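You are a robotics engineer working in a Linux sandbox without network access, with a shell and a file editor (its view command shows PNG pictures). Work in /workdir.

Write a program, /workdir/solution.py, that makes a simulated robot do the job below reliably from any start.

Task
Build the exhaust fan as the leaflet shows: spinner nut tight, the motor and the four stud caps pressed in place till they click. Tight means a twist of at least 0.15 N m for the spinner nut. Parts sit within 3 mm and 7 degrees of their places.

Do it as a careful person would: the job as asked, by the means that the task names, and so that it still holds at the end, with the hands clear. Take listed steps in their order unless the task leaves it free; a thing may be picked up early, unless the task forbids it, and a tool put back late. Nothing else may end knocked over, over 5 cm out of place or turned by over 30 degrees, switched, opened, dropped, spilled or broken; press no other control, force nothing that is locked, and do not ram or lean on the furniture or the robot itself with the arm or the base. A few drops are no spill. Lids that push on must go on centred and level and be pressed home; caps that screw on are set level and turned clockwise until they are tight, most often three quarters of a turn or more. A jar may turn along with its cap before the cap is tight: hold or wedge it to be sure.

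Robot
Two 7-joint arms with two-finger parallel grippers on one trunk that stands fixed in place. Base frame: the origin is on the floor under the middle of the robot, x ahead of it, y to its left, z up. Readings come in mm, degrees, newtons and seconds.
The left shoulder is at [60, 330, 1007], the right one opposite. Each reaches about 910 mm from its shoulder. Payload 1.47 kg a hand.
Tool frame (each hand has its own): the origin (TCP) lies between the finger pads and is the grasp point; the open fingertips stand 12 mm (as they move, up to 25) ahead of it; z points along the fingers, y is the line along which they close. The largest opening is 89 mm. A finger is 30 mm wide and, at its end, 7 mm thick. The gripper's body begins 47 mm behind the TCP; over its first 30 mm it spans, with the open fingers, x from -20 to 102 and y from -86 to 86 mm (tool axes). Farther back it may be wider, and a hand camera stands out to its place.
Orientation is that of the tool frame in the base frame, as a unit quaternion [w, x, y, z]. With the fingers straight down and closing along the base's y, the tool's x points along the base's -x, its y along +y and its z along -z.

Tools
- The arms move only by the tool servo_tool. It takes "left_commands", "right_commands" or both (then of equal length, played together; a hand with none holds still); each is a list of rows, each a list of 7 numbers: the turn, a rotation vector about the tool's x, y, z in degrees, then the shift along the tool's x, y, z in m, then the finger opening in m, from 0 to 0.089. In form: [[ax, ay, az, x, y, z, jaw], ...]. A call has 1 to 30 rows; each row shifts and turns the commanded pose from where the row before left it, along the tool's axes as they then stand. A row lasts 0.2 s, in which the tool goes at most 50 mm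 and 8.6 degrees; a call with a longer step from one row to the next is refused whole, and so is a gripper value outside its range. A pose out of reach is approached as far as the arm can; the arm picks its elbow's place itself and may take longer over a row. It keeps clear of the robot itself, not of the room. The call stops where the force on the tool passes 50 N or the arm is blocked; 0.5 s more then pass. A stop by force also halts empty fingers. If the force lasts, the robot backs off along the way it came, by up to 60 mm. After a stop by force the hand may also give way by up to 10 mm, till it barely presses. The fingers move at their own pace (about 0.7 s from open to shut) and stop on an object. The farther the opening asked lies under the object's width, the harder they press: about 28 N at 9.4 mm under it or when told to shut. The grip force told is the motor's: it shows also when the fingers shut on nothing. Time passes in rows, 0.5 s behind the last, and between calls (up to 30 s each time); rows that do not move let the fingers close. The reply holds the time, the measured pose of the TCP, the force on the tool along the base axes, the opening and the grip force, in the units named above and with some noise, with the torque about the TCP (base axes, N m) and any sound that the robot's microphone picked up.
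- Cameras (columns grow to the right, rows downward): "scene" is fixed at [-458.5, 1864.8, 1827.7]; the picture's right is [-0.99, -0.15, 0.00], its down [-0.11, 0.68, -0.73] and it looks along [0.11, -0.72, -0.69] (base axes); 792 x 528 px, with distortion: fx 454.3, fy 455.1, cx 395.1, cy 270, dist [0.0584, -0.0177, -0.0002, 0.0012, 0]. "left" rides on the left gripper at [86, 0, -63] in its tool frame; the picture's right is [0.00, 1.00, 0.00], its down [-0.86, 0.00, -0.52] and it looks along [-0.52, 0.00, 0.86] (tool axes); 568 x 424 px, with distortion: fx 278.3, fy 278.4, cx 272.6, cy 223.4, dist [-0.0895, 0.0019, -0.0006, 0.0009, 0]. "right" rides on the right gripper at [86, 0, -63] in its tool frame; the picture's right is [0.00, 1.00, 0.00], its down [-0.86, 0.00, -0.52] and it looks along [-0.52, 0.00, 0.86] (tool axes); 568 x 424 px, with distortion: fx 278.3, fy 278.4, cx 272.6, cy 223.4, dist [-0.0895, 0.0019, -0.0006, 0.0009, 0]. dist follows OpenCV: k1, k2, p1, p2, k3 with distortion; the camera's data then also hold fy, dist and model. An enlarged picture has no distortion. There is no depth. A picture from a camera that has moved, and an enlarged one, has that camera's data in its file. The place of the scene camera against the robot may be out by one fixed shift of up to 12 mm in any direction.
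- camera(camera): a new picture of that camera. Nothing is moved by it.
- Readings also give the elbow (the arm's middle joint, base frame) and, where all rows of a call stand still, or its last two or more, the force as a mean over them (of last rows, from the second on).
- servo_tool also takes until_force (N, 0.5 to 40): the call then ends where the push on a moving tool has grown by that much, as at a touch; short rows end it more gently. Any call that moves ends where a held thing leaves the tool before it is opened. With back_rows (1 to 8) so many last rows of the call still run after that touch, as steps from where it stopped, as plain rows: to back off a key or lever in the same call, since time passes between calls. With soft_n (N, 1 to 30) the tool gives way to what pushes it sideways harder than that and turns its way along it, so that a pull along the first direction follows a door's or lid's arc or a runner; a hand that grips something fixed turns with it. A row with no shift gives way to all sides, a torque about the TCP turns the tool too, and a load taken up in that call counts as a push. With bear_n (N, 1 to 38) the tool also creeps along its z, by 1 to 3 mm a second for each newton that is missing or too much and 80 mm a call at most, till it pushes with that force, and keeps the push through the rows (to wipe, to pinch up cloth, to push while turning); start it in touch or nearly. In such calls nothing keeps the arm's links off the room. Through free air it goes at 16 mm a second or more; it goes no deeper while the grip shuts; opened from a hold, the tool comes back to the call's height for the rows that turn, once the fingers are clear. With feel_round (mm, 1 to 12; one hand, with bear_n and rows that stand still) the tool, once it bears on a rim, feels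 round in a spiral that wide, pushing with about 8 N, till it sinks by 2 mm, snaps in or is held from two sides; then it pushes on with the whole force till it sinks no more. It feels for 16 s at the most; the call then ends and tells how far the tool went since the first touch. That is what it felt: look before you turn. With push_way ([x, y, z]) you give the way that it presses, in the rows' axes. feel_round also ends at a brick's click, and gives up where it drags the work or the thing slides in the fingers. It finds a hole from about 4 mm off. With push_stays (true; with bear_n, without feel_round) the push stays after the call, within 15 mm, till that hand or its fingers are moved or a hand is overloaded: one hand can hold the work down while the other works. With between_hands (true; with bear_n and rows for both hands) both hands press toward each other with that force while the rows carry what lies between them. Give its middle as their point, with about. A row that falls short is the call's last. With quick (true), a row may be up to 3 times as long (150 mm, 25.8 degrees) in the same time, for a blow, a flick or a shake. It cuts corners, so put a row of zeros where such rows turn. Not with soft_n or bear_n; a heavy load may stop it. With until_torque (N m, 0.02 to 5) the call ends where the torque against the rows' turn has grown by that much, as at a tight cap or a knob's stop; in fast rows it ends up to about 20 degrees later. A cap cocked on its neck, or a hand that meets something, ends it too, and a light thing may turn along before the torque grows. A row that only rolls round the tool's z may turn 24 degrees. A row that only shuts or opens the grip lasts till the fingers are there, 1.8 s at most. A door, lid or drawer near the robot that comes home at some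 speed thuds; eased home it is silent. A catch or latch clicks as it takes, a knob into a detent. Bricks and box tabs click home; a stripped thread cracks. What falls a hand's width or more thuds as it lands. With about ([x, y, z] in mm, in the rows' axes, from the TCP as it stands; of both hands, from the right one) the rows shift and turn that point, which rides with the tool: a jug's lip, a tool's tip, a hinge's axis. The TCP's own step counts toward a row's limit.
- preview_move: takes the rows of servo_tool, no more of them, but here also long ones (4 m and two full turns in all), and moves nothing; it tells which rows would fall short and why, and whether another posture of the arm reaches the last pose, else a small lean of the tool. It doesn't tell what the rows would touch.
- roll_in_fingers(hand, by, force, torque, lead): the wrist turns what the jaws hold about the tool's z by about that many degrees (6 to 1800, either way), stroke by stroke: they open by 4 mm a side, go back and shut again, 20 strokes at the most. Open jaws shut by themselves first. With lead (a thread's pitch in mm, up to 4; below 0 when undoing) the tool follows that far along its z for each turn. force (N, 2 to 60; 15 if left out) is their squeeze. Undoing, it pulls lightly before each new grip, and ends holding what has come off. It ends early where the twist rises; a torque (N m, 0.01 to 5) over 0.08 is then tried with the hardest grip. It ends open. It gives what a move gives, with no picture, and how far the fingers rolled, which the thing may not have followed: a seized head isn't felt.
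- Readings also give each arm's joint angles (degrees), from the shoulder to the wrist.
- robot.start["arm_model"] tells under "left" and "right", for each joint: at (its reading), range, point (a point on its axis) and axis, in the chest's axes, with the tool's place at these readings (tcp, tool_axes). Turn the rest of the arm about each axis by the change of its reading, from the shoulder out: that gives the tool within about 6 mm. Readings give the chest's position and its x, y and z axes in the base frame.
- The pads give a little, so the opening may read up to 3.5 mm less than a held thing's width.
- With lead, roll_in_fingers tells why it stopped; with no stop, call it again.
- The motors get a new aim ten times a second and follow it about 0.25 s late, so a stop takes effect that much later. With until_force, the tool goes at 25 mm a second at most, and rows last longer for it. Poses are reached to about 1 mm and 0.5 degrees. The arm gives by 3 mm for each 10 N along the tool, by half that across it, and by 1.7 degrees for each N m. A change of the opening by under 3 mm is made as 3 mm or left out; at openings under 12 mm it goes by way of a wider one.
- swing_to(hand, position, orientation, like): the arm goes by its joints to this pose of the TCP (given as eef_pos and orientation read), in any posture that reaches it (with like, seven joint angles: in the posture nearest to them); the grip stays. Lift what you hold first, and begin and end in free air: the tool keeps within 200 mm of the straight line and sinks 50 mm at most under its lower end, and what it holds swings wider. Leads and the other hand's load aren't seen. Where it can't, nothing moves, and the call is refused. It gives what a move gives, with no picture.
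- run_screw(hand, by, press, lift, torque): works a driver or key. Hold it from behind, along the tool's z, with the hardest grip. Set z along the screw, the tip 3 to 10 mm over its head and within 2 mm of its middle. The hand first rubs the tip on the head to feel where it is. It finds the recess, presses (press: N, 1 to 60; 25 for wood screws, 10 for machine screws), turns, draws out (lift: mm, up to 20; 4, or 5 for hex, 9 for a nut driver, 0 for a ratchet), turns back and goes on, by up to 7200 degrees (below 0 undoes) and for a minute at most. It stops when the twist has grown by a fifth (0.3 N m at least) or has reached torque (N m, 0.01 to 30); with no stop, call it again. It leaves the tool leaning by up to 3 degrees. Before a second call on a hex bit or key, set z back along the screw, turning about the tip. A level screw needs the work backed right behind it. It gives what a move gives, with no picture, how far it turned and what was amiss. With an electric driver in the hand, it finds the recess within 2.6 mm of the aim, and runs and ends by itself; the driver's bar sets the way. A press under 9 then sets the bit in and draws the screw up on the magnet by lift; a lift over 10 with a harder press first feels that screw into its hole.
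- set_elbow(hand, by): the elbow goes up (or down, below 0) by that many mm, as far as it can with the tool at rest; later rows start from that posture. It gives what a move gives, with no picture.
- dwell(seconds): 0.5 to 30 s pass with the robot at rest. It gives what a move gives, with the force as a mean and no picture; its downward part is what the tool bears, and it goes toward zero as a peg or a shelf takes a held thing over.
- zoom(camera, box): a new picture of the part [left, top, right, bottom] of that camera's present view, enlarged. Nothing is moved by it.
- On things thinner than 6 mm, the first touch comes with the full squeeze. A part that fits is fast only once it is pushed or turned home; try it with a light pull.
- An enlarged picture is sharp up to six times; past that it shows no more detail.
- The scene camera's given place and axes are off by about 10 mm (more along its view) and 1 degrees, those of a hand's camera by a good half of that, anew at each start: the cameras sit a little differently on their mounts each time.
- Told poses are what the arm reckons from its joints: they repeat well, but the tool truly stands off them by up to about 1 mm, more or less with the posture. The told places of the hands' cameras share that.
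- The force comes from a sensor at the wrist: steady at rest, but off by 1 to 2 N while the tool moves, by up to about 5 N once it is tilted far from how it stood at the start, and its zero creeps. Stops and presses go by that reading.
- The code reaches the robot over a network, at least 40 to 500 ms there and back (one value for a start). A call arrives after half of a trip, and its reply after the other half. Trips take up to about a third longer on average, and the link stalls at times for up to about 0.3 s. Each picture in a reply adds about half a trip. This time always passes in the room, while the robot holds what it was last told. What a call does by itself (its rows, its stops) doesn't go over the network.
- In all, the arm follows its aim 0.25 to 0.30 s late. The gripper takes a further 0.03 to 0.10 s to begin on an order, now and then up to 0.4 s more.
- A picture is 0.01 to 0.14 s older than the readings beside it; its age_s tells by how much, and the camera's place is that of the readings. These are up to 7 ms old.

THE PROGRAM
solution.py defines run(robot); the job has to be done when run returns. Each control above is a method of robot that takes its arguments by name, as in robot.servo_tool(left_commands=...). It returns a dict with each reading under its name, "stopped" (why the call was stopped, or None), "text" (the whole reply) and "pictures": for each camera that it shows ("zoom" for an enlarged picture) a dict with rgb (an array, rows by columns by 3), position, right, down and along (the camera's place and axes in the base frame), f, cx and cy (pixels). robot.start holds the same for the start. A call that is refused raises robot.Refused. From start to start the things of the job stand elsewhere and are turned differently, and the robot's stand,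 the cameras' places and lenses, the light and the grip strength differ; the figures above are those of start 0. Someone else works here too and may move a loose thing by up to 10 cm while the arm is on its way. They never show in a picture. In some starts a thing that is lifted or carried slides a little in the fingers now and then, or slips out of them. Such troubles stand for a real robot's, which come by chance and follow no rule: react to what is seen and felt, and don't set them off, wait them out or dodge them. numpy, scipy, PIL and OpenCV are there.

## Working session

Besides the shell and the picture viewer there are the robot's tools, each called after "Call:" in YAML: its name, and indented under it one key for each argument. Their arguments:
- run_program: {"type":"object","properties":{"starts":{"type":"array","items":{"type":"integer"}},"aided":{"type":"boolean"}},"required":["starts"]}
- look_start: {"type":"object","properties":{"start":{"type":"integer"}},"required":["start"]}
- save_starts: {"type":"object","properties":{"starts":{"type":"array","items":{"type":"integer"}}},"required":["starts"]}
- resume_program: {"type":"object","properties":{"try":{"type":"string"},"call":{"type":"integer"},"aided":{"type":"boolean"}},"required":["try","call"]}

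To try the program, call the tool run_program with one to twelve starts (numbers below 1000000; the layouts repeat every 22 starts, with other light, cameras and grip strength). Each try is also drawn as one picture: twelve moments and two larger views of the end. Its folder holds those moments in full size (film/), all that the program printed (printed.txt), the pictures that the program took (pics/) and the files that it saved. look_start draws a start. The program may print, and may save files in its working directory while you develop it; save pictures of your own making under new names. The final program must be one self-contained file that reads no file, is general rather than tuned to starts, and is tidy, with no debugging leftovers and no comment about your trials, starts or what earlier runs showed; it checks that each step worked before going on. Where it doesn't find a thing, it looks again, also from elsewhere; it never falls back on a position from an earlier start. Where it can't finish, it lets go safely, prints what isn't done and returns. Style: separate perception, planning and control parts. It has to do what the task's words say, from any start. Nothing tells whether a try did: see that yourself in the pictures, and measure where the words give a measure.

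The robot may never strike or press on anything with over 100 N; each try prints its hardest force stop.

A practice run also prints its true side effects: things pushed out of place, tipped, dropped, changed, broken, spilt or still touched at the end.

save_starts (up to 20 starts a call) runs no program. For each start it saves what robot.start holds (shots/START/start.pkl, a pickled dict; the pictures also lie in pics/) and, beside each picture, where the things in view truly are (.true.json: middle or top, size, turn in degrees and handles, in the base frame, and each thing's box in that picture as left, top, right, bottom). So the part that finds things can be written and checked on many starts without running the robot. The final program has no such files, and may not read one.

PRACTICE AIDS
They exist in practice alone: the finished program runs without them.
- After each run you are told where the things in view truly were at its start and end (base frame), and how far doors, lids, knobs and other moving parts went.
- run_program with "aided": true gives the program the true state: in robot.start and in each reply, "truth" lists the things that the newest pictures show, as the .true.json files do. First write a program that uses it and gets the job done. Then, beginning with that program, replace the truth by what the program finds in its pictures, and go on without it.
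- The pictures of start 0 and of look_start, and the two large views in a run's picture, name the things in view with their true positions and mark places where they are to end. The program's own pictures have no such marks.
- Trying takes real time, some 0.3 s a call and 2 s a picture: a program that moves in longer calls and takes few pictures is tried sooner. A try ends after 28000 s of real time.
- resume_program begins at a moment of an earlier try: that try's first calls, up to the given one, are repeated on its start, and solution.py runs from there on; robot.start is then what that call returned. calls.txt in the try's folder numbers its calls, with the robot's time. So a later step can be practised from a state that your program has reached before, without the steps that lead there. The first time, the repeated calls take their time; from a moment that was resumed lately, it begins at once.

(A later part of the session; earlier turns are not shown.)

```bash
cd /workdir; cat src/00_head.py src/10_geometry.py src/20_shapes.py src/30_fit.py
```

```text
"""Builds the exhaust fan of the leaflet with a two-armed robot.

The right hand fetches what the left cannot reach; the left hand fits the motor, hub,
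five vanes, spinner nut, guard and four caps, in that order. Every pose is measured by
fitting a model of the part to enlarged pictures of the hand cameras, which are first
calibrated on the robot's own fingers and on the fan frame.

Units: millimetres, degrees, newtons. Poses are 4 x 4 matrices in the base frame.
"""
import cv2
import numpy as np
from scipy.spatial.transform import Rotation


# ======================================================================================
# Geometry
# ======================================================================================

UP = np.array([0.0, 0.0, 1.0])


def pose(position=(0, 0, 0), yaw=0.0, axes=None):
    matrix = np.eye(4)
    matrix[:3, :3] = rotation(UP * yaw) if axes is None else axes
    matrix[:3, 3] = position
    return matrix


def rotation(vector):
    return Rotation.from_rotvec(vector, degrees=True).as_matrix()


def rotation_vector(matrix):
    return Rotation.from_matrix(matrix[:3, :3]).as_rotvec(degrees=True)


def inverse(matrix):
    return pose(-matrix[:3, :3].T @ matrix[:3, 3], axes=matrix[:3, :3].T)


def carry(matrix, points):
    return np.asarray(points, float) @ matrix[:3, :3].T + matrix[:3, 3]


def shifted(matrix, by):
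    return pose(matrix[:3, 3] + by, axes=matrix[:3, :3])


def yaw_of(matrix):
    return np.degrees(np.arctan2(matrix[1, 0] - matrix[0, 1], matrix[0, 0] + matrix[1, 1]))


def lean_of(matrix):
    return np.degrees(np.arccos(np.clip(matrix[2, 2], -1, 1)))


def wrap(angle, period=360.0):
    return (angle + period / 2) % period - period / 2


def direction(angle):
    return np.array([np.cos(np.radians(angle)), np.sin(np.radians(angle)), 0.0])


def bearing(vector):
    return np.degrees(np.arctan2(vector[1], vector[0]))


def unit(vectors):
    return vectors / np.maximum(np.linalg.norm(vectors, axis=-1, keepdims=True), 1e-12)


def flat_distance(a, b):
    return float(np.hypot(a[0] - b[0], a[1] - b[1]))


# ======================================================================================
# Perception: shapes
# ======================================================================================

class Loft:
    """A surface through rings of points, each counter-clockwise; it rises outside and sinks inside."""

    def __init__(self, rings, bottom=True, top=True):
        rings = np.asarray(rings, float)
        after = np.roll(rings, -1, axis=1)
        a, b, c, d = rings[:-1], after[:-1], after[1:], rings[1:]
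        facing = unit(np.cross(c - a, d - b))
        triangles = [np.stack(t, axis=2).reshape(-1, 3, 3) for t in ((a, b, c), (a, c, d))]
        ends = []
        for ring, following, closed, sign, band in ((rings[0], after[0], bottom, -1, facing[0]),
                                                    (rings[-1], after[-1], top, 1, facing[-1])):
            middle = np.broadcast_to(ring.mean(axis=0), ring.shape)
            normal = sign * unit(np.cross(ring - middle, following - middle).sum(axis=0))
            ends.append(np.broadcast_to(normal, ring.shape) if closed else band)
            if closed:
                triangles.append(np.stack([middle, ring, following], axis=1))
        bands = np.concatenate([ends[0][None], facing, ends[1][None]])
        self.triangles = np.concatenate(triangles)
        self.edges = np.concatenate([
            np.stack([rings, after, bands[:-1], bands[1:]], axis=2).reshape(-1, 4, 3),
            np.stack([a, d, np.roll(facing, 1, axis=1), facing], axis=2).reshape(-1, 4, 3)])

    def placed(self, matrix):
        self.triangles = carry(matrix, self.triangles)
        self.edges = np.concatenate([carry(matrix, self.edges[:, :2]),
                                     self.edges[:, 2:] @ matrix[:3, :3].T], axis=1)
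        return self


class Shape:
    """Triangles that hide things, and points along the edges that can show in a picture."""

    def __init__(self, lofts, spacing=1.0):
        self.triangles = np.concatenate([loft.triangles for loft in lofts])
        self.edges = np.concatenate([loft.edges for loft in lofts])
        start, end, first, second = self.edges.transpose(1, 0, 2)
        length = np.linalg.norm(end - start, axis=1)
        counts = np.diff(np.floor(np.r_[0, np.cumsum(length)] / spacing + 0.5)).astype(int)
        self.edge = np.repeat(np.arange(len(counts)), counts)
        self.share = np.concatenate([(np.arange(n) + 0.5) / n for n in counts if n])
        self.points = (start[self.edge] + (end - start)[self.edge] * self.share[:, None])
        self.tangents = unit(end - start)[self.edge]
        self.faces = first[self.edge], second[self.edge]
        self.sharp = (first * second).sum(axis=1)[self.edge] < np.cos(np.radians(33))
        corners = self.triangles.reshape(-1, 3)
        self.corners = np.unique(corners.round(1), axis=0)

    def shown(self, eye):
        """Indices of the edge points that lie on an outline or a crease as seen from `eye`."""
        first, second = (((eye - self.points) * normal).sum(axis=1) > 0 for normal in self.faces)
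        return np.flatnonzero((first != second) | (self.sharp & first))

    def hides(self, eye, points):
        """Whether the shape stands between `eye` and each of the points."""
        a, b, c = (self.triangles - eye).transpose(1, 0, 2).astype(np.float32)
        sight = (points - eye).astype(np.float32)
        sides = [sight @ np.cross(p, q).T for p, q in ((a, b), (b, c), (c, a))]
        volume = (a * np.cross(b, c)).sum(axis=1)
        sides = [side * np.sign(volume) for side in sides]
        short = 1 - 0.4 / np.linalg.norm(sight, axis=1, keepdims=True)
        inside = (sides[0] > 0) & (sides[1] > 0) & (sides[2] > 0)
        return (inside & (np.abs(volume) < sum(sides) * short)).any(axis=1)


def circle(radius, z, sides=36, turn=0.0):
    angles = np.radians(turn + np.arange(sides) * 360 / sides)
    return np.c_[radius * np.cos(angles), radius * np.sin(angles), np.full(sides, z)]


def oblong(half_x, half_y, z, corner=0.0):
    signs = ((1, 1), (-1, 1), (-1, -1), (1, -1))
    if not corner:
        return np.array([[sx * half_x, sy * half_y, z] for sx, sy in signs])
    return np.array([[sx * (half_x - corner), sy * (half_y - corner), z] + corner * direction(90 * i + step)
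                     for i, (sx, sy) in enumerate(signs) for step in (0, 22.5, 45, 67.5, 90)])


def turned(profile, sides=36, turn=0.0, **ends):
    """A body of revolution from (radius, height) pairs."""
    return Loft([circle(radius, z, sides, turn) for radius, z in profile], **ends)


def boxed(profile, corner=0.0, **ends):
    """A square-cut body from (half length, half width, height) triples."""
    return Loft([oblong(x, y, z, corner) for x, y, z in profile], **ends)


# ======================================================================================
# Perception: fitting shapes to pictures
# ======================================================================================

class View:
    """An undistorted picture of a hand camera."""

    BINS = 8

    def __init__(self, picture, mount, gap):
        self.rgb = picture["rgb"]
        self.f = picture["f"]
        self.centre = np.array([picture["cx"], picture["cy"]]) - PIXEL_OFFSET
        axes = Rotation.from_matrix(np.c_[picture["right"], picture["down"], picture["along"]])
        self.told = pose(picture["position"], axes=axes.as_matrix())
        self.mount = mount
        self.gap = gap
        self.size = np.array(self.rgb.shape[1::-1])
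        self.image = cv2.GaussianBlur(np.float32(self.rgb), (0, 0), 0.8)
        self._maps = {}

    @property
    def camera(self):
        return self.told @ self.mount.error

    @property
    def tool(self):
        return self.told @ inverse(CAMERA_IN_TOOL)

    def project(self, points):
        local = carry(inverse(self.camera), points)
        return self.f * local[..., :2] / np.maximum(local[..., 2:], 1.0) + self.centre

    def on_level(self, pixels, z):
        """Where the sight lines through pixels meet the level z."""
        pixels = np.asarray(pixels, float)
        camera = self.camera
        sight = np.concatenate([(pixels - self.centre) / self.f, np.ones(pixels.shape[:-1] + (1,))], axis=-1)
        sight = sight @ camera[:3, :3].T
        return camera[:3, 3] + sight * (z - camera[2, 3]) / np.minimum(sight[..., 2:], -1e-3)

    def scale_at(self, point):
        """Pixels per millimetre at a point."""
        return self.f / max(carry(inverse(self.camera), point)[2], 1.0)

    def inside(self, pixels, margin=3):
        return np.all((pixels >= margin) & (pixels <= self.size - 1 - margin), axis=-1)

    def edge_maps(self, shrink):
        """How clearly an edge runs through each pixel, for each direction of its normal."""
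        if shrink not in self._maps:
            image = cv2.resize(self.image, None, fx=1 / shrink, fy=1 / shrink, interpolation=cv2.INTER_AREA)
            dx, dy = (cv2.Sobel(image, cv2.CV_32F, *order, scale=1 / 8) for order in ((1, 0), (0, 1)))
            xx, xy, yy = (dx * dx).mean(axis=2), (dx * dy).mean(axis=2), (dy * dy).mean(axis=2)
            strength = np.sqrt(xx + yy)
            floor = max(1.5, 3.0 * float(np.median(strength)))
            clear = strength ** 2 / (strength ** 2 + floor ** 2)
            maps = []
            for angle in np.arange(self.BINS) * 2 * np.pi / self.BINS:
                along = ((xx - yy) * np.cos(angle) + 2 * xy * np.sin(angle)) / (xx + yy + 1e-6)
                agree = clear * np.clip(along, 0, 1) ** 2
                maps.append(cv2.GaussianBlur(np.float32(agree), (0, 0), 0.7))
            self._maps[shrink] = np.array(maps)
        return self._maps[shrink]

    def profiles(self, pixels, normals, reach):
        """The strength of the colour change along each normal, at half-pixel steps out to `reach`."""
        steps = np.arange(-reach - 0.5, reach + 0.6, 0.5)
        tangents = normals @ [[0, 1], [-1, 0]]
        lines = 0
        for side in (-1.5, 0.0, 1.5):
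            at = np.float32((pixels + side * tangents)[:, None] + normals[:, None] * steps[:, None])
            lines = lines + cv2.remap(self.image, at[..., 0], at[..., 1], cv2.INTER_LINEAR,
                                      borderMode=cv2.BORDER_REPLICATE) / 3
        return steps[1:-1], np.sqrt(((lines[:, 2:] - lines[:, :-2]) ** 2).mean(axis=2))


class Mount:
    """How a camera truly sits on its hand, against the place that the robot tells."""

    def __init__(self):
        self.error = np.eye(4)


class Body:
    """A shape at a pose. `slack` is how far it may be from there: three shifts, then three turns.

    The pose and the slack are in the base frame or, for a body that rides in the hand, in the tool frame.
    """

    def __init__(self, shape, place, slack=None, in_hand=False):
        self.shape, self.pose, self.in_hand = shape, place, in_hand
        self.slack = None if slack is None else np.array(slack, float)
        self.support = 0.0

    def frame(self, view):
        return view.tool if self.in_hand else np.eye(4)

    def seen_pose(self, view):
        return self.frame(view) @ self.pose


class Outline:
    """The edge points of a body that show in a view."""

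    def __init__(self, view, body, others=()):
        self.view, self.body = view, body
        place, eye = body.seen_pose(view), view.camera[:3, 3]
        index = body.shape.shown(carry(inverse(place), eye))
        points = carry(place, body.shape.points[index])
        keep = view.inside(view.project(points))
        index, points = index[keep], points[keep]
        for other in (body, *others):
            back = inverse(other.seen_pose(view))
            keep = ~other.shape.hides(carry(back, eye), carry(back, points))
            index, points = index[keep], points[keep]
        self.index = index
        self.update()

    def update(self):
        place, shape = self.body.seen_pose(self.view), self.body.shape
        self.points = carry(place, shape.points[self.index])
        self.pixels = self.view.project(self.points)
        run = self.view.project(self.points + 0.1 * shape.tangents[self.index] @ place[:3, :3].T) - self.pixels
        self.normals = unit(run) @ [[0, 1], [-1, 0]]

    def match(self, reach):
        """Offsets along the normals to the nearest clear edges of the picture, with weights."""
        steps, change = self.view.profiles(self.pixels, self.normals, reach)
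        middle = change[:, 1:-1]
        peaks = (middle >= change[:, :-2]) & (middle > change[:, 2:])
        clear = middle ** 2 / (middle ** 2 + EDGE_FLOOR ** 2)
        merit = peaks * clear * middle ** 0.25 * np.exp(-2 * (steps[1:-1] / reach) ** 2)
        best, rows = merit.argmax(axis=1), np.arange(len(merit))
        low, top, high = (change[rows, best + k] for k in range(3))
        fine = 0.25 * (high - low) / np.maximum(2 * top - low - high, 1e-6)
        return steps[best + 1] + np.clip(fine, -0.3, 0.3), (clear * peaks)[rows, best]

    def pull(self):
        """How far each point's pixel goes along its normal for a shift of the point in space."""
        camera = self.view.camera
        local = carry(inverse(camera), self.points)
        slope = np.c_[self.normals, -(self.normals * local[:, :2]).sum(axis=1) / local[:, 2]]
        return (slope * self.view.f / local[:, 2:]) @ camera[:3, :3].T


def nudged(place, step):
    return pose(place[:3, 3] + step[:3], axes=rotation(step[3:]) @ place[:3, :3])


def departure(place, start):
    return np.r_[place[:3, 3] - start[:3, 3], rotation_vector(place[:3, :3] @ start[:3, :3].T)]


def refine(sights, reaches=(8, 5, 3, 2.5), mount=None):
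    """Moves the bodies with slack (and the camera's mount) till their edges lie on those of the pictures.

    `sights` holds (view, bodies to fit, bodies that may hide them).
    """
    bodies = list({id(b): b for _, fitted, _ in sights for b in fitted}.values())
    free = [b for b in bodies if b.slack is not None]
    column = {id(b): 6 * i for i, b in enumerate(free)}
    starts = [b.pose for b in free]
    slack = np.concatenate([b.slack for b in free] + ([MOUNT_SLACK] if mount else []))
    for reach in reaches:
        outlines = [Outline(view, body, [b for b in (*fitted, *hiding) if b is not body])
                    for view, fitted, hiding in sights for body in fitted]
        outlines = [o for o in outlines if len(o.index) > 5]
        for _ in range(3):
            off = [departure(b.pose, start) for b, start in zip(free, starts)]
            off = np.concatenate(off + ([departure(mount.error, np.eye(4))] if mount else []))
            normal, target = np.diag(slack ** -2.0), -off / slack ** 2
            tally = {id(b): np.zeros(2) for b in bodies}
            for outline in outlines:
                outline.update()
                view, body = outline.view, outline.body
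                offsets, clear = outline.match(reach)
                tally[id(body)] += (clear * (np.abs(offsets) < 1.5)).sum(), len(clear)
                weights = clear / (1 + (offsets / (0.3 * reach)) ** 2) ** 2
                weights *= min(1.0, TRUSTED_POINTS / len(weights)) / EDGE_NOISE ** 2
                pull, rows = outline.pull(), np.zeros((len(offsets), len(slack)))
                if body.slack is not None:
                    arm = outline.points - body.seen_pose(view)[:3, 3]
                    axes, at = body.frame(view)[:3, :3], column[id(body)]
                    rows[:, at:at + 6] = np.c_[pull @ axes, np.radians(np.cross(arm, pull) @ axes)]
                if mount:
                    arm, axes = outline.points - view.camera[:3, 3], view.told[:3, :3]
                    rows[:, -6:] = -np.c_[pull @ axes, np.radians(np.cross(arm, pull) @ axes)]
                normal += rows.T @ (rows * weights[:, None])
                target += rows.T @ (weights * offsets)
            step = np.linalg.solve(normal, target)
            for body in free:
                body.pose = nudged(body.pose, step[column[id(body)]:][:6])
            if mount:
                mount.error = nudged(mount.error, step[-6:])
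    for body in bodies:
        found, total = tally[id(body)]
        body.support = found / max(total, 20)


def best_shift(outline, radius, shrink):
    """The shift in the picture, within `radius` pixels, that puts an outline on the most edges."""
    maps = outline.view.edge_maps(shrink)
    span = int(np.ceil(radius / shrink))
    padded = np.pad(maps, ((0, 0), (span, span + 1), (span, span + 1)))
    every = max(1, len(outline.index) // 250)
    cells = np.round((outline.pixels[::every] + 0.5) / shrink - 0.5).astype(int)
    angles = np.arctan2(outline.normals[::every, 1], outline.normals[::every, 0])
    bins = np.round(angles / np.pi * View.BINS).astype(int) % View.BINS
    score = np.zeros((2 * span + 1,) * 2, np.float32)
    for (u, v), k in zip(cells, bins):
        score += padded[k, v:v + 2 * span + 1, u:u + 2 * span + 1]
    grid = np.arange(-span, span + 1)
    score *= grid[:, None] ** 2 + grid ** 2 <= span ** 2
    v, u = np.unravel_index(score.argmax(), score.shape)
    return score[v, u] / max(len(cells), 20), np.array([u - span, v - span]) * float(shrink)


def search(view, body, radius, turns=(0.0,), hiding=()):
    """Slides and turns a standing body over its level to where it suits the picture best."""
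    start = body.pose
    middle = carry(start, body.shape.corners.mean(axis=0))
    scale = view.scale_at(middle)
    shrink = int(np.clip(round(scale * 0.5), 1, 4))
    best = 0.0, start
    for turn in turns:
        place = start @ pose(yaw=turn)
        outline = Outline(view, Body(body.shape, place), hiding)
        if len(outline.index) > 15:
            score, shift = best_shift(outline, radius * scale, shrink)
            if score > best[0]:
                best = score, shifted(place, view.on_level(view.project(middle) + shift, middle[2]) - middle)
    body.pose = best[1]
    return best[0]
```

```bash
cd /workdir; cat dev/base2.py dev/vis.py dev/models0.py; cat solution.py
```

```text
from base import *
def HT(h,t):
    h,t=np.radians(h),np.radians(t); e=np.array([np.cos(h),np.sin(h),0]); u=np.array([0,0,1.])
    x=e*np.cos(t)+u*np.sin(t); z=e*np.sin(t)-u*np.cos(t); return np.c_[x,np.cross(z,x),z]
CAMP=np.array([86,0,-63.]); CAMA=np.array([-.5168,0,.8561])
class Arm2(Arm):
    def __init__(s,robot,hand,st):
        super().__init__(robot,hand,st); s.hd=-180. if hand=='left' else 180.; s.t=0.; s.log=st.setdefault('log',[])
    def to(s,p=None,h=None,t=None,jaw=None,step=40.,**kw):
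        p=s.p if p is None else np.array(p,float); h=s.hd if h is None else h; t=s.t if t is None else t
        if jaw is not None: s.jaw=jaw
        n=int(max(1,np.ceil(np.linalg.norm(p-s.p)/step),np.ceil(np.hypot(h-s.hd,t-s.t)/7)))
        rows=[];pc,Rc=s.p,s.R
        for i in range(1,n+1):
            a=i/n; pn=s.p+(p-s.p)*a; Rn=HT(s.hd+(h-s.hd)*a,s.t+(t-s.t)*a)
            rows.append([float(x) for x in [*np.degrees(Rot.from_matrix(Rc.T@Rn).as_rotvec()),*(Rc.T@(pn-pc)/1000),s.jaw/1000]]); pc,Rc=pn,Rn
        for i in range(0,n,30):
            r=s.send(rows[i:i+30],**kw)
            if r['stopped']: break
        s.hd,s.t=h,t
        e=np.linalg.norm(s.p-p)
        if e>2 or r['stopped']: print('SHORT',s.h,p.round(),h,t,round(e,1),r['stopped'],r[s.h+'_joint angles'])
        return r
    def view(s,P,d,h,t):
        R=HT(h,t); return s.to(np.array(P,float)-R@CAMA*d-R@CAMP,h,t)
    def shot(s,tag,P=None,half=None,box=None):
        if P is not None:
            c=campose(s,s.r.start['pictures'][s.h]); u,v=project(c,P)[0]
            d=np.linalg.norm(np.array(P)-c['position']); w=max(47,half/d*c['f']); h=w*424/568
            u=np.clip(u,w,568-w); v=np.clip(v,h,424-h); box=[int(u-w),int(v-h),int(u+w),int(v+h)]
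        r=s.r.camera(camera=s.h) if box is None else s.r.zoom(camera=s.h,box=box)
        pic=dict(list(r['pictures'].values())[0]); pic.update(tag=tag,hand=s.h,tp=s.p,tR=s.R,jaw=s.last[s.h+'_finger_gap'],box=box,q=s.last[s.h+'_joint angles'],keys=list(r.keys()))
        s.log.append(pic); Image.fromarray(pic['rgb']).save(f'{len(s.log)-1:03d}_{tag}.png'); return pic
def dump(st): pickle.dump(st['log'],open('log.pkl','wb'))
import sys,glob,pickle
import numpy as np, cv2
from PIL import Image
from scipy.optimize import least_squares
PIXEL_OFFSET=0.0; EDGE_FLOOR=3.0; EDGE_NOISE=1.0; TRUSTED_POINTS=60; MOUNT_SLACK=np.array([8,8,8,1.,1,1])
for f in ('00_head','10_geometry','20_shapes','30_fit'): exec(open(f'/workdir/src/{f}.py').read())
_a=np.arctan2(.5168,.8561)
CAMERA_IN_TOOL=pose([86,0,-63],axes=np.c_[[0,1,0],[-np.cos(_a),0,-np.sin(_a)],[-np.sin(_a),0,np.cos(_a)]])
def overlay(view,bodies,hiding=(),k=2):
    im=cv2.resize(view.rgb,None,fx=k,fy=k,interpolation=cv2.INTER_CUBIC).copy()
    for b in bodies:
        o=Outline(view,b,[x for x in (*bodies,*hiding) if x is not b])
        if len(o.index)==0: continue
        off,cl=o.match(2.5)
        for p,a,c in zip(o.pixels,off,cl):
            col=(0,255,0) if abs(a)<1.5 and c>.4 else (255,0,255)
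            cv2.circle(im,(int(((p[0]+.5)*k-.5)*16),int(((p[1]+.5)*k-.5)*16)),18,col,-1,cv2.LINE_AA,4)
    return im
def sheet(ims,cols,out='/tmp/v.png',scale=1):
    h=max(i.shape[0] for i in ims);w=max(i.shape[1] for i in ims)
    W=np.zeros((h*((len(ims)+cols-1)//cols),w*cols,3),np.uint8)
    for k,i in enumerate(ims): W[k//cols*h:k//cols*h+i.shape[0],k%cols*w:k%cols*w+i.shape[1]]=i
    if scale!=1: W=cv2.resize(W,None,fx=scale,fy=scale,interpolation=cv2.INTER_AREA)
    Image.fromarray(W).save(out)
from vis import *
D=dict(
 m_half=26,m_h=20,m_ch=1.2,m_br=22,m_bh=25,m_bch=1.5,m_cr=6,m_chh=26,m_sr=3,m_top=56,m_tch=1.2,
 h_r=28,h_t=4,h_br=8,h_top=22,h_bore=3.4,h_tr=19,h_tl=4,h_tw=1.7,h_th=14.5,h_tt=16,h_tc=1.0,h_tcx=.6,
 n_r=24,n_t=3.5,n_kr=14,n_kh=13,n_cr=13.5,n_ch=15.5,n_tr=11.5,n_top=18,
 v_l=7.2,v_w=5,v_h=18,v_sl=4.2,v_sw=1.9,v_th=1.6,v_bot=0,h_bot=.4,n_bot=.4,
 c_r=8,c_h=12,c_tr=6,c_top=15,
 f_half=98,f_bot=0.5,f_c=10,f_t=28,f_ro=80,f_ri=77,f_top=44,f_so=29.5,f_sm=27.8,f_si=26.3,f_st=14,f_sc=12.5,f_sf=6,f_aw=8,f_at=4,f_ab=1,f_d=78,f_sr=3,f_sh=39,f_stt=41.5,f_str=1,f_po=30.5,f_pt=5,
 g_kr=14,g_kh=62,g_ktr=12,g_top=64,g_fr=19,g_ft=50,g_fb=46,g_d=78,g_hr=4,g_ew=9,g_eo=121,g_ei=84,g_et=1.5,g_ec=5,
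 p_w=15,p_t=2,p_c=3,p_tip=24.5,p_len=38,q_w=16,q_t=7,q_c=3,q_tip=25,q_len=41,r_w=9,r_t=13,r_tip=19,r_c=8,
)
BL=[(7.0,5.4,13.6,-5.0,6.2),(13,8.1,14.5,-7.7,5.1),(24.7,18.1,16.5,-17.3,2.3),(38,25.2,16.3,-23.8,2.3),(46.5,23.5,15.3,-21.6,3)]
TIP=[(50.5,16,13.3),(53,8,11.2),(54,0,9.2),(53,-8,7.2),(50.5,-16,5)]
for i,b in enumerate(BL):
    D[f'v_a{i}x'],D[f'v_a{i}y'],D[f'v_a{i}z']=b[0],b[1],b[2]; D[f'v_b{i}x'],D[f'v_b{i}y'],D[f'v_b{i}z']=b[0],b[3],b[4]
for i,b in enumerate(TIP): D[f'v_t{i}x'],D[f'v_t{i}y'],D[f'v_t{i}z']=b
class O:
    def __init__(s,d): s.__dict__.update(d)
def motor(d):
    return [boxed([(d.m_half,d.m_half,0),(d.m_half,d.m_half,d.m_h-d.m_ch),(d.m_half-d.m_ch,d.m_half-d.m_ch,d.m_h)]),
      turned([(d.m_br,d.m_h),(d.m_br,d.m_bh-d.m_bch),(d.m_br-d.m_bch,d.m_bh)],48),turned([(d.m_cr,d.m_bh),(d.m_cr,d.m_chh)],24),
      turned([(d.m_sr,d.m_chh),(d.m_sr,d.m_top-d.m_tch),(d.m_sr-d.m_tch,d.m_top)],24)]
def hub(d):
    return [turned([(d.h_r,d.h_bot),(d.h_r,d.h_t)],48),turned([(d.h_br,d.h_t),(d.h_br,d.h_top),(d.h_bore,d.h_top),(d.h_bore,d.h_t)],24,top=False)]+[
      boxed([(d.h_tl,d.h_tw,d.h_t),(d.h_tl,d.h_tw,d.h_th),(d.h_tl-d.h_tcx,d.h_tw-d.h_tc,d.h_tt)]).placed(pose(d.h_tr*direction(72*k),72*k)) for k in range(5)]
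def nut(d):
    return [turned([(d.n_r,d.n_bot),(d.n_r,d.n_t)],48),turned([(d.n_kr,d.n_t),(d.n_kr,d.n_ch),(d.n_tr,d.n_top)],36)]
def vane(d):
    g=lambda n:np.array([getattr(d,n+c) for c in 'xyz']); t=UP*d.v_th
    A=[g(f'v_a{i}') for i in range(5)]+[g('v_t0'),g('v_t1'),g('v_t2')+[0,.05,0]]; B=[g(f'v_b{i}') for i in range(5)]+[g('v_t4'),g('v_t3'),g('v_t2')-[0,.05,0]]
    return [boxed([(d.v_sl,d.v_sw,d.v_bot),(d.v_l,d.v_w,d.v_bot),(d.v_l,d.v_w,d.v_h),(d.v_sl,d.v_sw,d.v_h),(d.v_sl,d.v_sw,0)],bottom=False,top=False),
      Loft([[a,b,b-t,a-t] for a,b in zip(A,B)],bottom=False,top=False)]
def cap(d): return [turned([(d.c_r,0),(d.c_r,d.c_h),(d.c_tr,d.c_top)],36)]
def frame(d):
    L=[boxed([(d.f_half-2,d.f_half-2,d.f_bot),(d.f_half,d.f_half,d.f_bot),(d.f_half,d.f_half,d.f_t),(81,81,d.f_t)],d.f_c,bottom=False,top=False),
       turned([(d.f_ro,d.f_t),(d.f_ro,d.f_top),(d.f_ri,d.f_top),(d.f_ri,0)],64,bottom=False,top=False),
       boxed([(d.f_so,d.f_so,d.f_pt),(d.f_so,d.f_so,d.f_st),(d.f_sm,d.f_sm,d.f_st),(d.f_si,d.f_si,d.f_sc),(d.f_si,d.f_si,d.f_sf)],bottom=False),
       boxed([(d.f_po,d.f_po,d.f_ab),(d.f_po,d.f_po,d.f_pt)])]
    for k in range(4):
        L.append(turned([(d.f_sr,d.f_t),(d.f_sr,d.f_sh),(d.f_str,d.f_stt)],24).placed(pose(d.f_d*2**.5*direction(45+90*k))))
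        L.append(boxed([(24,d.f_aw,d.f_ab),(24,d.f_aw,d.f_at)]).placed(pose(54*direction(90*k),90*k)))
    return L
def guard(d):
    L=[turned([(d.g_fr,d.g_fb),(d.g_fr,d.g_ft)],36),turned([(d.g_kr,d.g_ft),(d.g_kr,d.g_kh),(d.g_ktr,d.g_top)],36)]
    for k in range(4):
        a=45+90*k
        L.append(boxed([((d.g_eo-d.g_ei)/2,d.g_ew,0),((d.g_eo-d.g_ei)/2,d.g_ew,d.g_et)],d.g_ec).placed(pose((d.g_eo+d.g_ei)/2*direction(a),a)))
        L.append(turned([(d.g_hr+.01,d.g_et+.01),(d.g_hr,d.g_et+.01),(d.g_hr,d.g_et)],24,bottom=False,top=False).placed(pose(d.g_d*2**.5*direction(a))))
    return L
def finger(d):
    F=pose(axes=np.c_[[1,0,0],[0,0,-1],[0,1,0]])
    def slab(w,c,tip,ln,a,b): return boxed([(w,ln/2,a),(w,ln/2,b)],c).placed(pose([0,0,tip-ln/2])@F)
    return [slab(d.p_w,d.p_c,d.p_tip,d.p_len,0,d.p_t),slab(d.q_w,d.q_c,d.q_tip,d.q_len,d.p_t,d.q_t),slab(d.r_w,d.r_c,d.r_tip,45,d.q_t,d.r_t)]
MAKE=dict(m=motor,h=hub,n=nut,v=vane,c=cap,f=frame,g=guard,p=finger)
import sys; sys.path.insert(0,'/workdir/dev')
from base2 import *
def run(robot):
    st={'last':robot.start}
    L=Arm2(robot,'left',st); R=Arm2(robot,'right',st)
    def show(tag):
        r=st['last']; print(tag,r['clock'],r['left_eef_pos'],r['left_orientation'],r['left_wrist_force'],r['left_finger_gap'],r['stopped'])
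    def still(n=1): L.send([[0,0,0,0,0,0,L.jaw/1000]]*n)
    L.to([690,104,840],-20,0); show('arrive')
    for i in range(3): still(); show('still')
    for d in ([.3,0,0],[.3,0,0],[0,.3,0],[0,-.6,0],[0,0,-.5],[-1,0,0],[0,0,-10]):
        L.send([[0,0,0,*[float(x) for x in L.R.T@np.array(d)/1000],L.jaw/1000]]); show(str(d))
    r=robot.dwell(seconds=1); st['last']=r; show('dwell')
    L.to([540,104,830],-20,0,jaw=20)
    for t,j in ((0,20),(0,0),(0,60),(15,20),(30,20),(45,20)):
        L.to([540,104,790],-20,t,jaw=j); still(2); show(f'above {t} {j}')
        L.to([540,104,745],step=3,until_force=4); show('touch')
        if t==0 and j==20: print(st['last']['text'])
        still(3); show('rest')
        p=L.p; L.to(p+[0,0,-2],step=1); still(3); show('2mm')
        L.to([540,104,790]); 
    # drag the frame by its ring
    L.to([623,104,830],0,0,jaw=24); L.to([623.5,104,796],step=10); show('ring'); L.grip(0); show('grip'); print(st['last']['text'])
    L.to([600,104,796],step=4,until_force=20); show('drag'); still(3); show('rest'); L.grip(24); L.to([600,104,860])
```

```bash
cd /workdir; cat dev/base.py; cat summ.py; python3 -c "
import json
d=json.load(open('shots/0/pics/000_scene.true.json')) if __import__('os').path.exists('shots/0/pics/000_scene.true.json') else None
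print(json.dumps(d)[:5000])
"; ls shots/0 shots/0/pics; ls runs/009_start0; cat runs/009_start0/calls.txt | head -20
```

```text
import numpy as np, cv2, pickle
from scipy.spatial.transform import Rotation as Rot
from PIL import Image
def qR(q):
    return Rot.from_quat([q[1],q[2],q[3],q[0]]).as_matrix()
def Rq(R):
    q=Rot.from_matrix(R).as_quat(); return [float(q[3]),float(q[0]),float(q[1]),float(q[2])]
def Rz(d): return Rot.from_euler('z',d,degrees=True).as_matrix()
def Ry(d): return Rot.from_euler('y',d,degrees=True).as_matrix()
def Rx(d): return Rot.from_euler('x',d,degrees=True).as_matrix()
DOWN=np.diag([-1.,1,-1])
class Arm:
    def __init__(s,robot,hand,st):
        s.r=robot; s.h=hand; s.st=st; s.jaw=min(89.,st['last'][hand+'_finger_gap'])
    @property
    def last(s): return s.st['last']
    @property
    def p(s): return np.array(s.last[s.h+'_eef_pos'],float)
    @property
    def R(s): return qR(s.last[s.h+'_orientation'])
    def rows(s,p,R,jaw,step=40.,astep=7.,n=None):
        p0,R0=s.p,s.R
        rv=Rot.from_matrix(R0.T@R).as_rotvec()
        if n is None: n=int(max(1,np.ceil(np.linalg.norm(p-p0)/step),np.ceil(np.degrees(np.linalg.norm(rv))/astep)))
        out=[];Rc=R0
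        for i in range(n):
            d=Rc.T@((p-p0)/n)
            out.append([*np.degrees(rv/n),*(d/1000),jaw/1000]); Rc=Rc@Rot.from_rotvec(rv/n).as_matrix()
        return [[float(x) for x in r] for r in out]
    def send(s,rows,**kw):
        r=s.r.servo_tool(**{s.h+'_commands':rows},**kw); s.st['last']=r; return r
    def go(s,p=None,R=None,jaw=None,step=40.,astep=7.,n=None,**kw):
        p=s.p if p is None else np.array(p,float); R=s.R if R is None else R
        if jaw is not None: s.jaw=jaw
        rows=s.rows(p,R,s.jaw,step,astep,n)
        for i in range(0,len(rows),30):
            r=s.send(rows[i:i+30],**kw)
            if r['stopped']: break
        return r
    def grip(s,jaw):
        s.jaw=jaw; return s.send([[0,0,0,0,0,0,jaw/1000]])
def save(name,pic):
    Image.fromarray(pic['rgb']).save(name+'.png'); pickle.dump(pic,open(name+'.pkl','wb'))
def project(pic,P):
    P=np.atleast_2d(np.array(P,float))-np.array(pic['position'])
    x=P@np.array(pic['right']);y=P@np.array(pic['down']);z=P@np.array(pic['along'])
    x=x/z;y=y/z
    if 'dist' in pic:
        k1,k2,p1,p2,k3=pic['dist'];r2=x*x+y*y;g=1+k1*r2+k2*r2*r2+k3*r2**3
        x,y=x*g+2*p1*x*y+p2*(r2+2*x*x),y*g+p1*(r2+2*y*y)+2*p2*x*y
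    return np.c_[pic['f']*x+pic['cx'],pic.get('fy',pic['f'])*y+pic['cy']]
def campose(arm,cam0):
    p=arm.p;R=arm.R
    d=dict(cam0); d['position']=p+R@np.array([86,0,-63.]); d['right']=R@[0,1,0]; d['down']=R@[-.8561,0,-.5168]; d['along']=R@[-.5168,0,.8561]
    return d
def zoom_at(robot,arm,P,half,name):
    c=campose(arm,robot.start['pictures'][arm.h]); u,v=project(c,P)[0]
    d=np.linalg.norm(np.array(P)-c['position']); w=half/d*c['f']; h=w*424/568
    r=robot.zoom(camera=arm.h,box=[int(max(0,u-w)),int(max(0,v-h)),int(min(568,u+w)),int(min(424,v+h))]); save(name,r['pictures']['zoom']); return r
def look_from(arm,P,dist,elev,yaw=0,jaw=None):
    """camera looks at P from dist, its axis 'elev' degrees off the vertical"""
    R=Rz(yaw)@Ry(31.1-elev)@DOWN
    a=R@np.array([-.5168,0,.8561]); c=np.array(P,float)-a*dist
    return arm.go(c-R@np.array([86,0,-63.]),R,jaw=jaw)
def rays(pic,uv):
    uv=np.atleast_2d(np.array(uv,float))
    x=(uv[:,0]-pic['cx'])/pic['f']; y=(uv[:,1]-pic['cy'])/pic.get('fy',pic['f'])
    if 'dist' in pic:
        q=cv2.undistortPointsIter(np.c_[x,y][:,None],np.eye(3),np.array(pic['dist'],float),None,None,(3,30,1e-10))[:,0]; x,y=q[:,0],q[:,1]
    d=x[:,None]*np.array(pic['right'])+y[:,None]*np.array(pic['down'])+np.array(pic['along'])
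    return d/np.linalg.norm(d,axis=1,keepdims=True)
def onz(pic,uv,z):
    d=rays(pic,uv); c=np.array(pic['position']); return c+d*((z-c[2])/d[:,2:3])
def tri(obs):
    A=np.zeros((3,3));b=np.zeros(3)
    for pic,uv in obs:
        d=rays(pic,uv)[0]; M=np.eye(3)-np.outer(d,d); A+=M; b+=M@np.array(pic['position'])
    return np.linalg.solve(A,b)
import json,pickle,glob
for s in range(24):
    T={}
    for c in ('scene','left','right'):
        for t in json.load(open(f'shots/{s}/pics/000_{c}.true.json'))['things']:
            T[(t['name'],tuple(t['centre']))]=t
    d=pickle.load(open(f'shots/{s}/start.pkl','rb'))
    print('==',s,d['left_eef_pos'],d['right_eef_pos'],d['left_orientation'],d['right_orientation'],d['chest position'], d['pictures']['scene']['position'], [ (d['pictures'][c]['f'],d['pictures'][c]['rgb'].shape) for c in ('left','right')])
    names={}
    for (n,c),t in T.items(): names.setdefault(n,[]).append(t)
    for n,l in sorted(names.items()):
        print('   ',n,len(l),l[0]['size'],[(tuple(int(x) for x in t['centre']),int(t['yaw'])) for t in l])
{"time_s": 0.0, "things": [{"name": "exhaust fan frame", "centre": [702.0, 104.0, 762.0], "size": [196.0, 196.0, 44.0], "yaw": -87.0, "tilt": 0, "foot_top_z": [740.0, 784.0], "box": [166, 135, 226, 165]}, {"name": "blade hub", "centre": [772.0, -217.0, 755.0], "size": [56.0, 53.0, 22.0], "yaw": -99.0, "tilt": 0, "foot_top_z": [744.0, 766.0], "box": [208, 114, 219, 122]}, {"name": "orange fan vane", "centre": [598.0, -91.0, 753.0], "size": [62.0, 50.0, 18.0], "yaw": -99.0, "tilt": 2, "foot_top_z": [742.0, 763.0], "box": [231, 128, 243, 137]}, {"name": "orange fan vane", "centre": [582.0, -190.0, 753.0], "size": [62.0, 50.0, 18.0], "yaw": -99.0, "tilt": 2, "foot_top_z": [742.0, 763.0], "box": [242, 119, 254, 128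]}, {"name": "orange fan vane", "centre": [659.0, -101.0, 753.0], "size": [62.0, 50.0, 18.0], "yaw": -99.0, "tilt": 2, "foot_top_z": [742.0, 763.0], "box": [220, 126, 233, 135]}, {"name": "orange fan vane", "centre": [643.0, -200.0, 753.0], "size": [62.0, 50.0, 18.0], "yaw": -99.0, "tilt": 2, "foot_top_z": [742.0, 763.0], "box": [232, 117, 243, 126]}, {"name": "orange fan vane", "centre": [720.0, -111.0, 753.0], "size": [62.0, 50.0, 18.0], "yaw": -99.0, "tilt": 2, "foot_top_z": [742.0, 763.0], "box": [209, 124, 221, 132]}, {"name": "wire guard", "centre": [723.0, 374.0, 776.0], "size": [172.0, 172.0, 64.0], "yaw": -90.0, "tilt": 0, "foot_top_z": [744.0, 808.0], "box": [133, 163, 193, 197]}, {"name": "square motor", "centre": [789.0, -112.0, 772.0], "size": [52.0, 52.0, 56.0], "yaw": -99.0, "tilt": 0, "foot_top_z": [744.0, 800.0], "box": [193, 117, 209, 131]}, {"name": "spinner nut", "centre": [705.0, -206.0, 753.0], "size": [48.0, 48.0, 18.0], "yaw": -99.0, "tilt": 0, "foot_top_z": [744.0, 762.0], "box": [220, 117, 230, 123]}, {"name": "stud cap", "centre": [591.0, 449.0, 751.0], "size": [16.0, 16.0, 15.0], "yaw": -90.0, "tilt": 0, "foot_top_z": [744.0, 759.0]}, {"name": "stud cap", "centre": [591.0, 399.0, 751.0], "size": [16.0, 16.0, 15.0], "yaw": -90.0, "tilt": 0, "foot_top_z": [744.0, 759.0]}, {"name": "stud cap", "centre": [591.0, 349.0, 751.0], "size": [16.0, 16.0, 15.0], "yaw": -90.0, "tilt": 0, "foot_top_z": [744.0, 759.0]}, {"name": "stud cap", "centre": [591.0, 299.0, 751.0], "size": [16.0, 16.0, 15.0], "yaw": -90.0, "tilt": 0, "foot_top_z": [744.0, 759.0]}, {"name": "vane tray", "centre": [689.0, -155.0, 747.0], "size": [240.0, 280.0, 15.0], "yaw": -99.0, "tilt": 0, "foot_top_z": [740.0, 755.0], "box": [185, 110, 261, 142]}, {"name": "guard tray", "centre": [691.0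, 374.0, 746.0], "size": [240.0, 280.0, 12.0], "yaw": -90.0, "tilt": 0, "foot_top_z": [740.0, 752.0], "box": [123, 164, 215, 204]}]}
shots/0:
pics
start.pkl

shots/0/pics:
000_left.json
000_left.png
000_left.true.json
000_right.json
000_right.png
000_right.true.json
000_scene.json
000_scene.png
000_scene.true.json
calls.txt
film
film.png
pics
printed.txt
solution.py
1 5.6 s servo_tool
2 6.7 s servo_tool
3 7.8 s servo_tool
4 9.0 s servo_tool
5 10.1 s servo_tool
6 11.2 s servo_tool
7 12.3 s servo_tool
8 13.5 s servo_tool
9 14.6 s servo_tool
10 15.7 s servo_tool
11 17.0 s servo_tool
12 18.8 s dwell
13 20.6 s servo_tool
14 21.9 s servo_tool
15 23.2 s servo_tool
16 26.1 s servo_tool
17 27.7 s servo_tool
18 29.0 s servo_tool
19 30.5 s servo_tool
20 31.6 s servo_tool
```

View /workdir/start0/pics/000_scene.png

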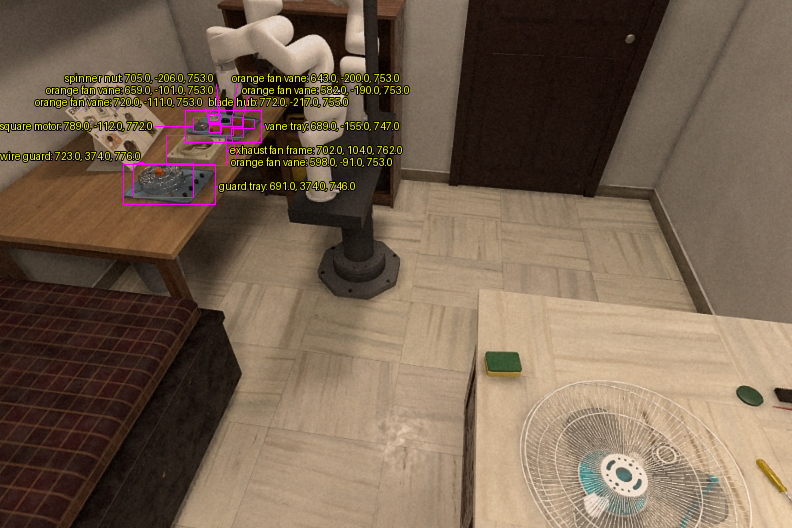

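```bash
cd /workdir; ls runs/008_start0 runs/006_start0 | head -120; cat dev/mont.py; python3 - <<'E'
import pickle,numpy as np
L=pickle.load(open('runs/008_start0/log.pkl','rb'))
for i,p in enumerate(L): print(i,p['tag'],p['hand'],p['tp'].round(),p['jaw'],p['box'],round(p['f']),p['rgb'].shape)
print(L[0].keys())
E
```

```text
runs/006_start0:
calls.txt
cap0.pkl
cap0.png
cap1.pkl
cap1.png
ear0.pkl
ear0.png
ear1.pkl
ear1.png
ear2.pkl
ear2.png
film
film.png
frame0.pkl
frame0.png
frame1.pkl
frame1.png
frame2.pkl
frame2.png
guard0.pkl
guard0.png
guard1.pkl
guard1.png
guard2.pkl
guard2.png
hub0.pkl
hub0.png
hub1.pkl
hub1.png
hub2.pkl
hub2.png
hub3.pkl
hub3.png
hub4.pkl
hub4.png
knob0.pkl
knob0.png
knob1.pkl
knob1.png
knob2.pkl
knob2.png
motor0.pkl
motor0.png
motor1.pkl
motor1.png
motor2.pkl
motor2.png
motor3.pkl
motor3.png
motor4.pkl
motor4.png
nut0.pkl
nut0.png
nut1.pkl
nut1.png
nut2.pkl
nut2.png
nut3.pkl
nut3.png
nut4.pkl
nut4.png
p4.pkl
p4.png
p5.pkl
p5.png
pics
printed.txt
seat0.pkl
seat0.png
seat1.pkl
seat1.png
seat2.pkl
seat2.png
solution.py
stud0.pkl
stud0.png
stud1.pkl
stud1.png
stud2.pkl
stud2.png
vane0.pkl
vane0.png
vane1.pkl
vane1.png
vane2.pkl
vane2.png
vane3.pkl
vane3.png
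vane4.pkl
vane4.png

runs/008_start0:
000_vane.png
001_vane.png
002_vane.png
003_vane.png
004_vane.png
005_vane.png
006_vane.png
007_vane.png
008_vane.png
009_vane.png
010_vane.png
011_over.png
012_fing89.png
013_fingz89.png
014_fingz89.png
015_fing60.png
016_fingz60.png
017_fingz60.png
018_fing30.png
019_fingz30.png
020_fingz30.png
021_fing10.png
022_fingz10.png
023_fingz10.png
024_fing0.png
025_fingz0.png
026_fingz0.png
import sys
from PIL import Image, ImageDraw
# usage: mont.py out cols scale rot files...
out,cols,scale,rot=sys.argv[1],int(sys.argv[2]),float(sys.argv[3]),int(sys.argv[4]); fs=sys.argv[5:]
ims=[Image.open(f).convert('RGB').rotate(rot) for f in fs]
w=int(max(i.width for i in ims)*scale);h=int(max(i.height for i in ims)*scale)
W=Image.new('RGB',(w*cols,h*((len(ims)+cols-1)//cols)))
for k,(m,f) in enumerate(zip(ims,fs)):
    m=m.resize((int(m.width*scale),int(m.height*scale)),Image.LANCZOS); ImageDraw.Draw(m).text((3,3),'/'.join(f.split('/')[-2:]),fill=(255,255,0))
    W.paste(m,(k%cols*w,k//cols*h))
W.save(out)
0 vane right [ 562. -105.  845.] 88.7 [201, 170, 342, 275] 1106 (421, 568, 3)
1 vane right [ 604. -101.  853.] 88.7 [201, 169, 342, 274] 1106 (421, 568, 3)
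2 vane right [ 590. -101.  853.] 88.7 [202, 170, 343, 275] 1106 (421, 568, 3)
3 vane right [596. -79. 853.] 88.7 [202, 170, 343, 274] 1111 (421, 568, 3)
4 vane right [586. -88. 852.] 88.7 [201, 170, 342, 276] 1096 (421, 568, 3)
5 vane right [596. -24. 826.] 88.7 [207, 168, 348, 274] 1096 (421, 568, 3)
6 vane right [ 597. -160.  827.] 88.7 [203, 170, 343, 274] 1117 (421, 568, 3)
7 vane right [518. -92. 814.] 88.7 [200, 171, 341, 276] 1107 (421, 568, 3)
8 vane right [631. -72. 846.] 88.7 [201, 171, 342, 276] 1107 (421, 568, 3)
9 vane right [ 590. -135.  843.] 88.7 [203, 170, 344, 275] 1106 (421, 568, 3)
10 vane right [589. -46. 842.] 88.7 [203, 170, 344, 276] 1096 (421, 568, 3)
11 over left [664. 118. 996.] 88.7 None 278 (424, 568, 3)
12 fing89 left [663. 118. 997.] 88.7 [110, 200, 440, 424] 434 (421, 568, 3)
13 fingz89 left [663. 118. 997.] 88.7 [130, 240, 300, 367] 867 (421, 568, 3)
14 fingz89 left [663. 118. 997.] 88.7 [250, 240, 420, 367] 867 (421, 568, 3)
15 fing60 left [664. 118. 997.] 60.0 [110, 200, 440, 424] 434 (421, 568, 3)
16 fingz60 left [664. 118. 997.] 60.0 [130, 240, 300, 367] 867 (421, 568, 3)
17 fingz60 left [664. 118. 997.] 60.0 [250, 240, 420, 367] 867 (421, 568, 3)
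18 fing30 left [663. 118. 997.] 29.9 [110, 200, 440, 424] 434 (421, 568, 3)
19 fingz30 left [663. 118. 997.] 29.9 [130, 240, 300, 367] 867 (421, 568, 3)
20 fingz30 left [663. 118. 997.] 29.9 [250, 240, 420, 367] 867 (421, 568, 3)
21 fing10 left [664. 118. 997.] 10.0 [110, 200, 440, 424] 434 (421, 568, 3)
22 fingz10 left [664. 118. 997.] 10.0 [130, 240, 300, 367] 867 (421, 568, 3)
23 fingz10 left [664. 118. 997.] 10.0 [250, 240, 420, 367] 867 (421, 568, 3)
24 fing0 left [663. 118. 997.] 0.0 [110, 200, 440, 424] 434 (421, 568, 3)
25 fingz0 left [663. 118. 997.] 0.0 [130, 240, 300, 367] 867 (421, 568, 3)
26 fingz0 left [663. 118. 997.] 0.0 [250, 240, 420, 367] 867 (421, 568, 3)
27 frame left [664. 118. 928.] 88.7 [92, 88, 454, 359] 403 (421, 568, 3)
28 seat left [664. 118. 928.] 88.7 [213, 178, 334, 268] 1295 (421, 568, 3)
29 frame left [685.  58. 924.] 88.7 [90, 87, 455, 359] 401 (421, 568, 3)
30 seat left [685.  58. 924.] 88.7 [211, 169, 334, 261] 1266 (421, 568, 3)
31 frame left [654.  95. 924.] 88.7 [91, 88, 455, 360] 402 (421, 568, 3)
32 seat left [654.  95. 924.] 88.7 [211, 171, 334, 262] 1275 (421, 568, 3)
33 frame left [719. 150. 924.] 88.7 [89, 87, 453, 359] 401 (421, 568, 3)
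34 seat left [719. 150. 924.] 88.7 [210, 170, 332, 261] 1280 (421, 568, 3)
35 frame left [665. 136. 925.] 88.7 [90, 87, 453, 359] 401 (421, 568, 3)
36 seat left [665. 136. 925.] 88.7 [210, 170, 333, 261] 1275 (421, 568, 3)
37 frame left [594. 142. 887.] 88.7 [90, 87, 453, 358] 403 (421, 568, 3)
38 seat left [594. 142. 887.] 88.7 [211, 185, 333, 276] 1278 (421, 568, 3)
39 frame left [722. 165. 916.] 88.7 [88, 89, 454, 362] 399 (421, 568, 3)
40 seat left [722. 165. 916.] 88.7 [210, 182, 332, 273] 1278 (421, 568, 3)
41 frame left [678.  42. 918.] 88.7 [91, 86, 456, 358] 402 (421, 568, 3)
42 seat left [678.  42. 918.] 88.7 [212, 179, 334, 270] 1278 (421, 568, 3)
dict_keys(['position', 'right', 'down', 'along', 'f', 'cx', 'cy', 'age_s', 'rgb', 'tag', 'hand', 'tp', 'tR', 'jaw', 'box', 'q', 'keys'])
```

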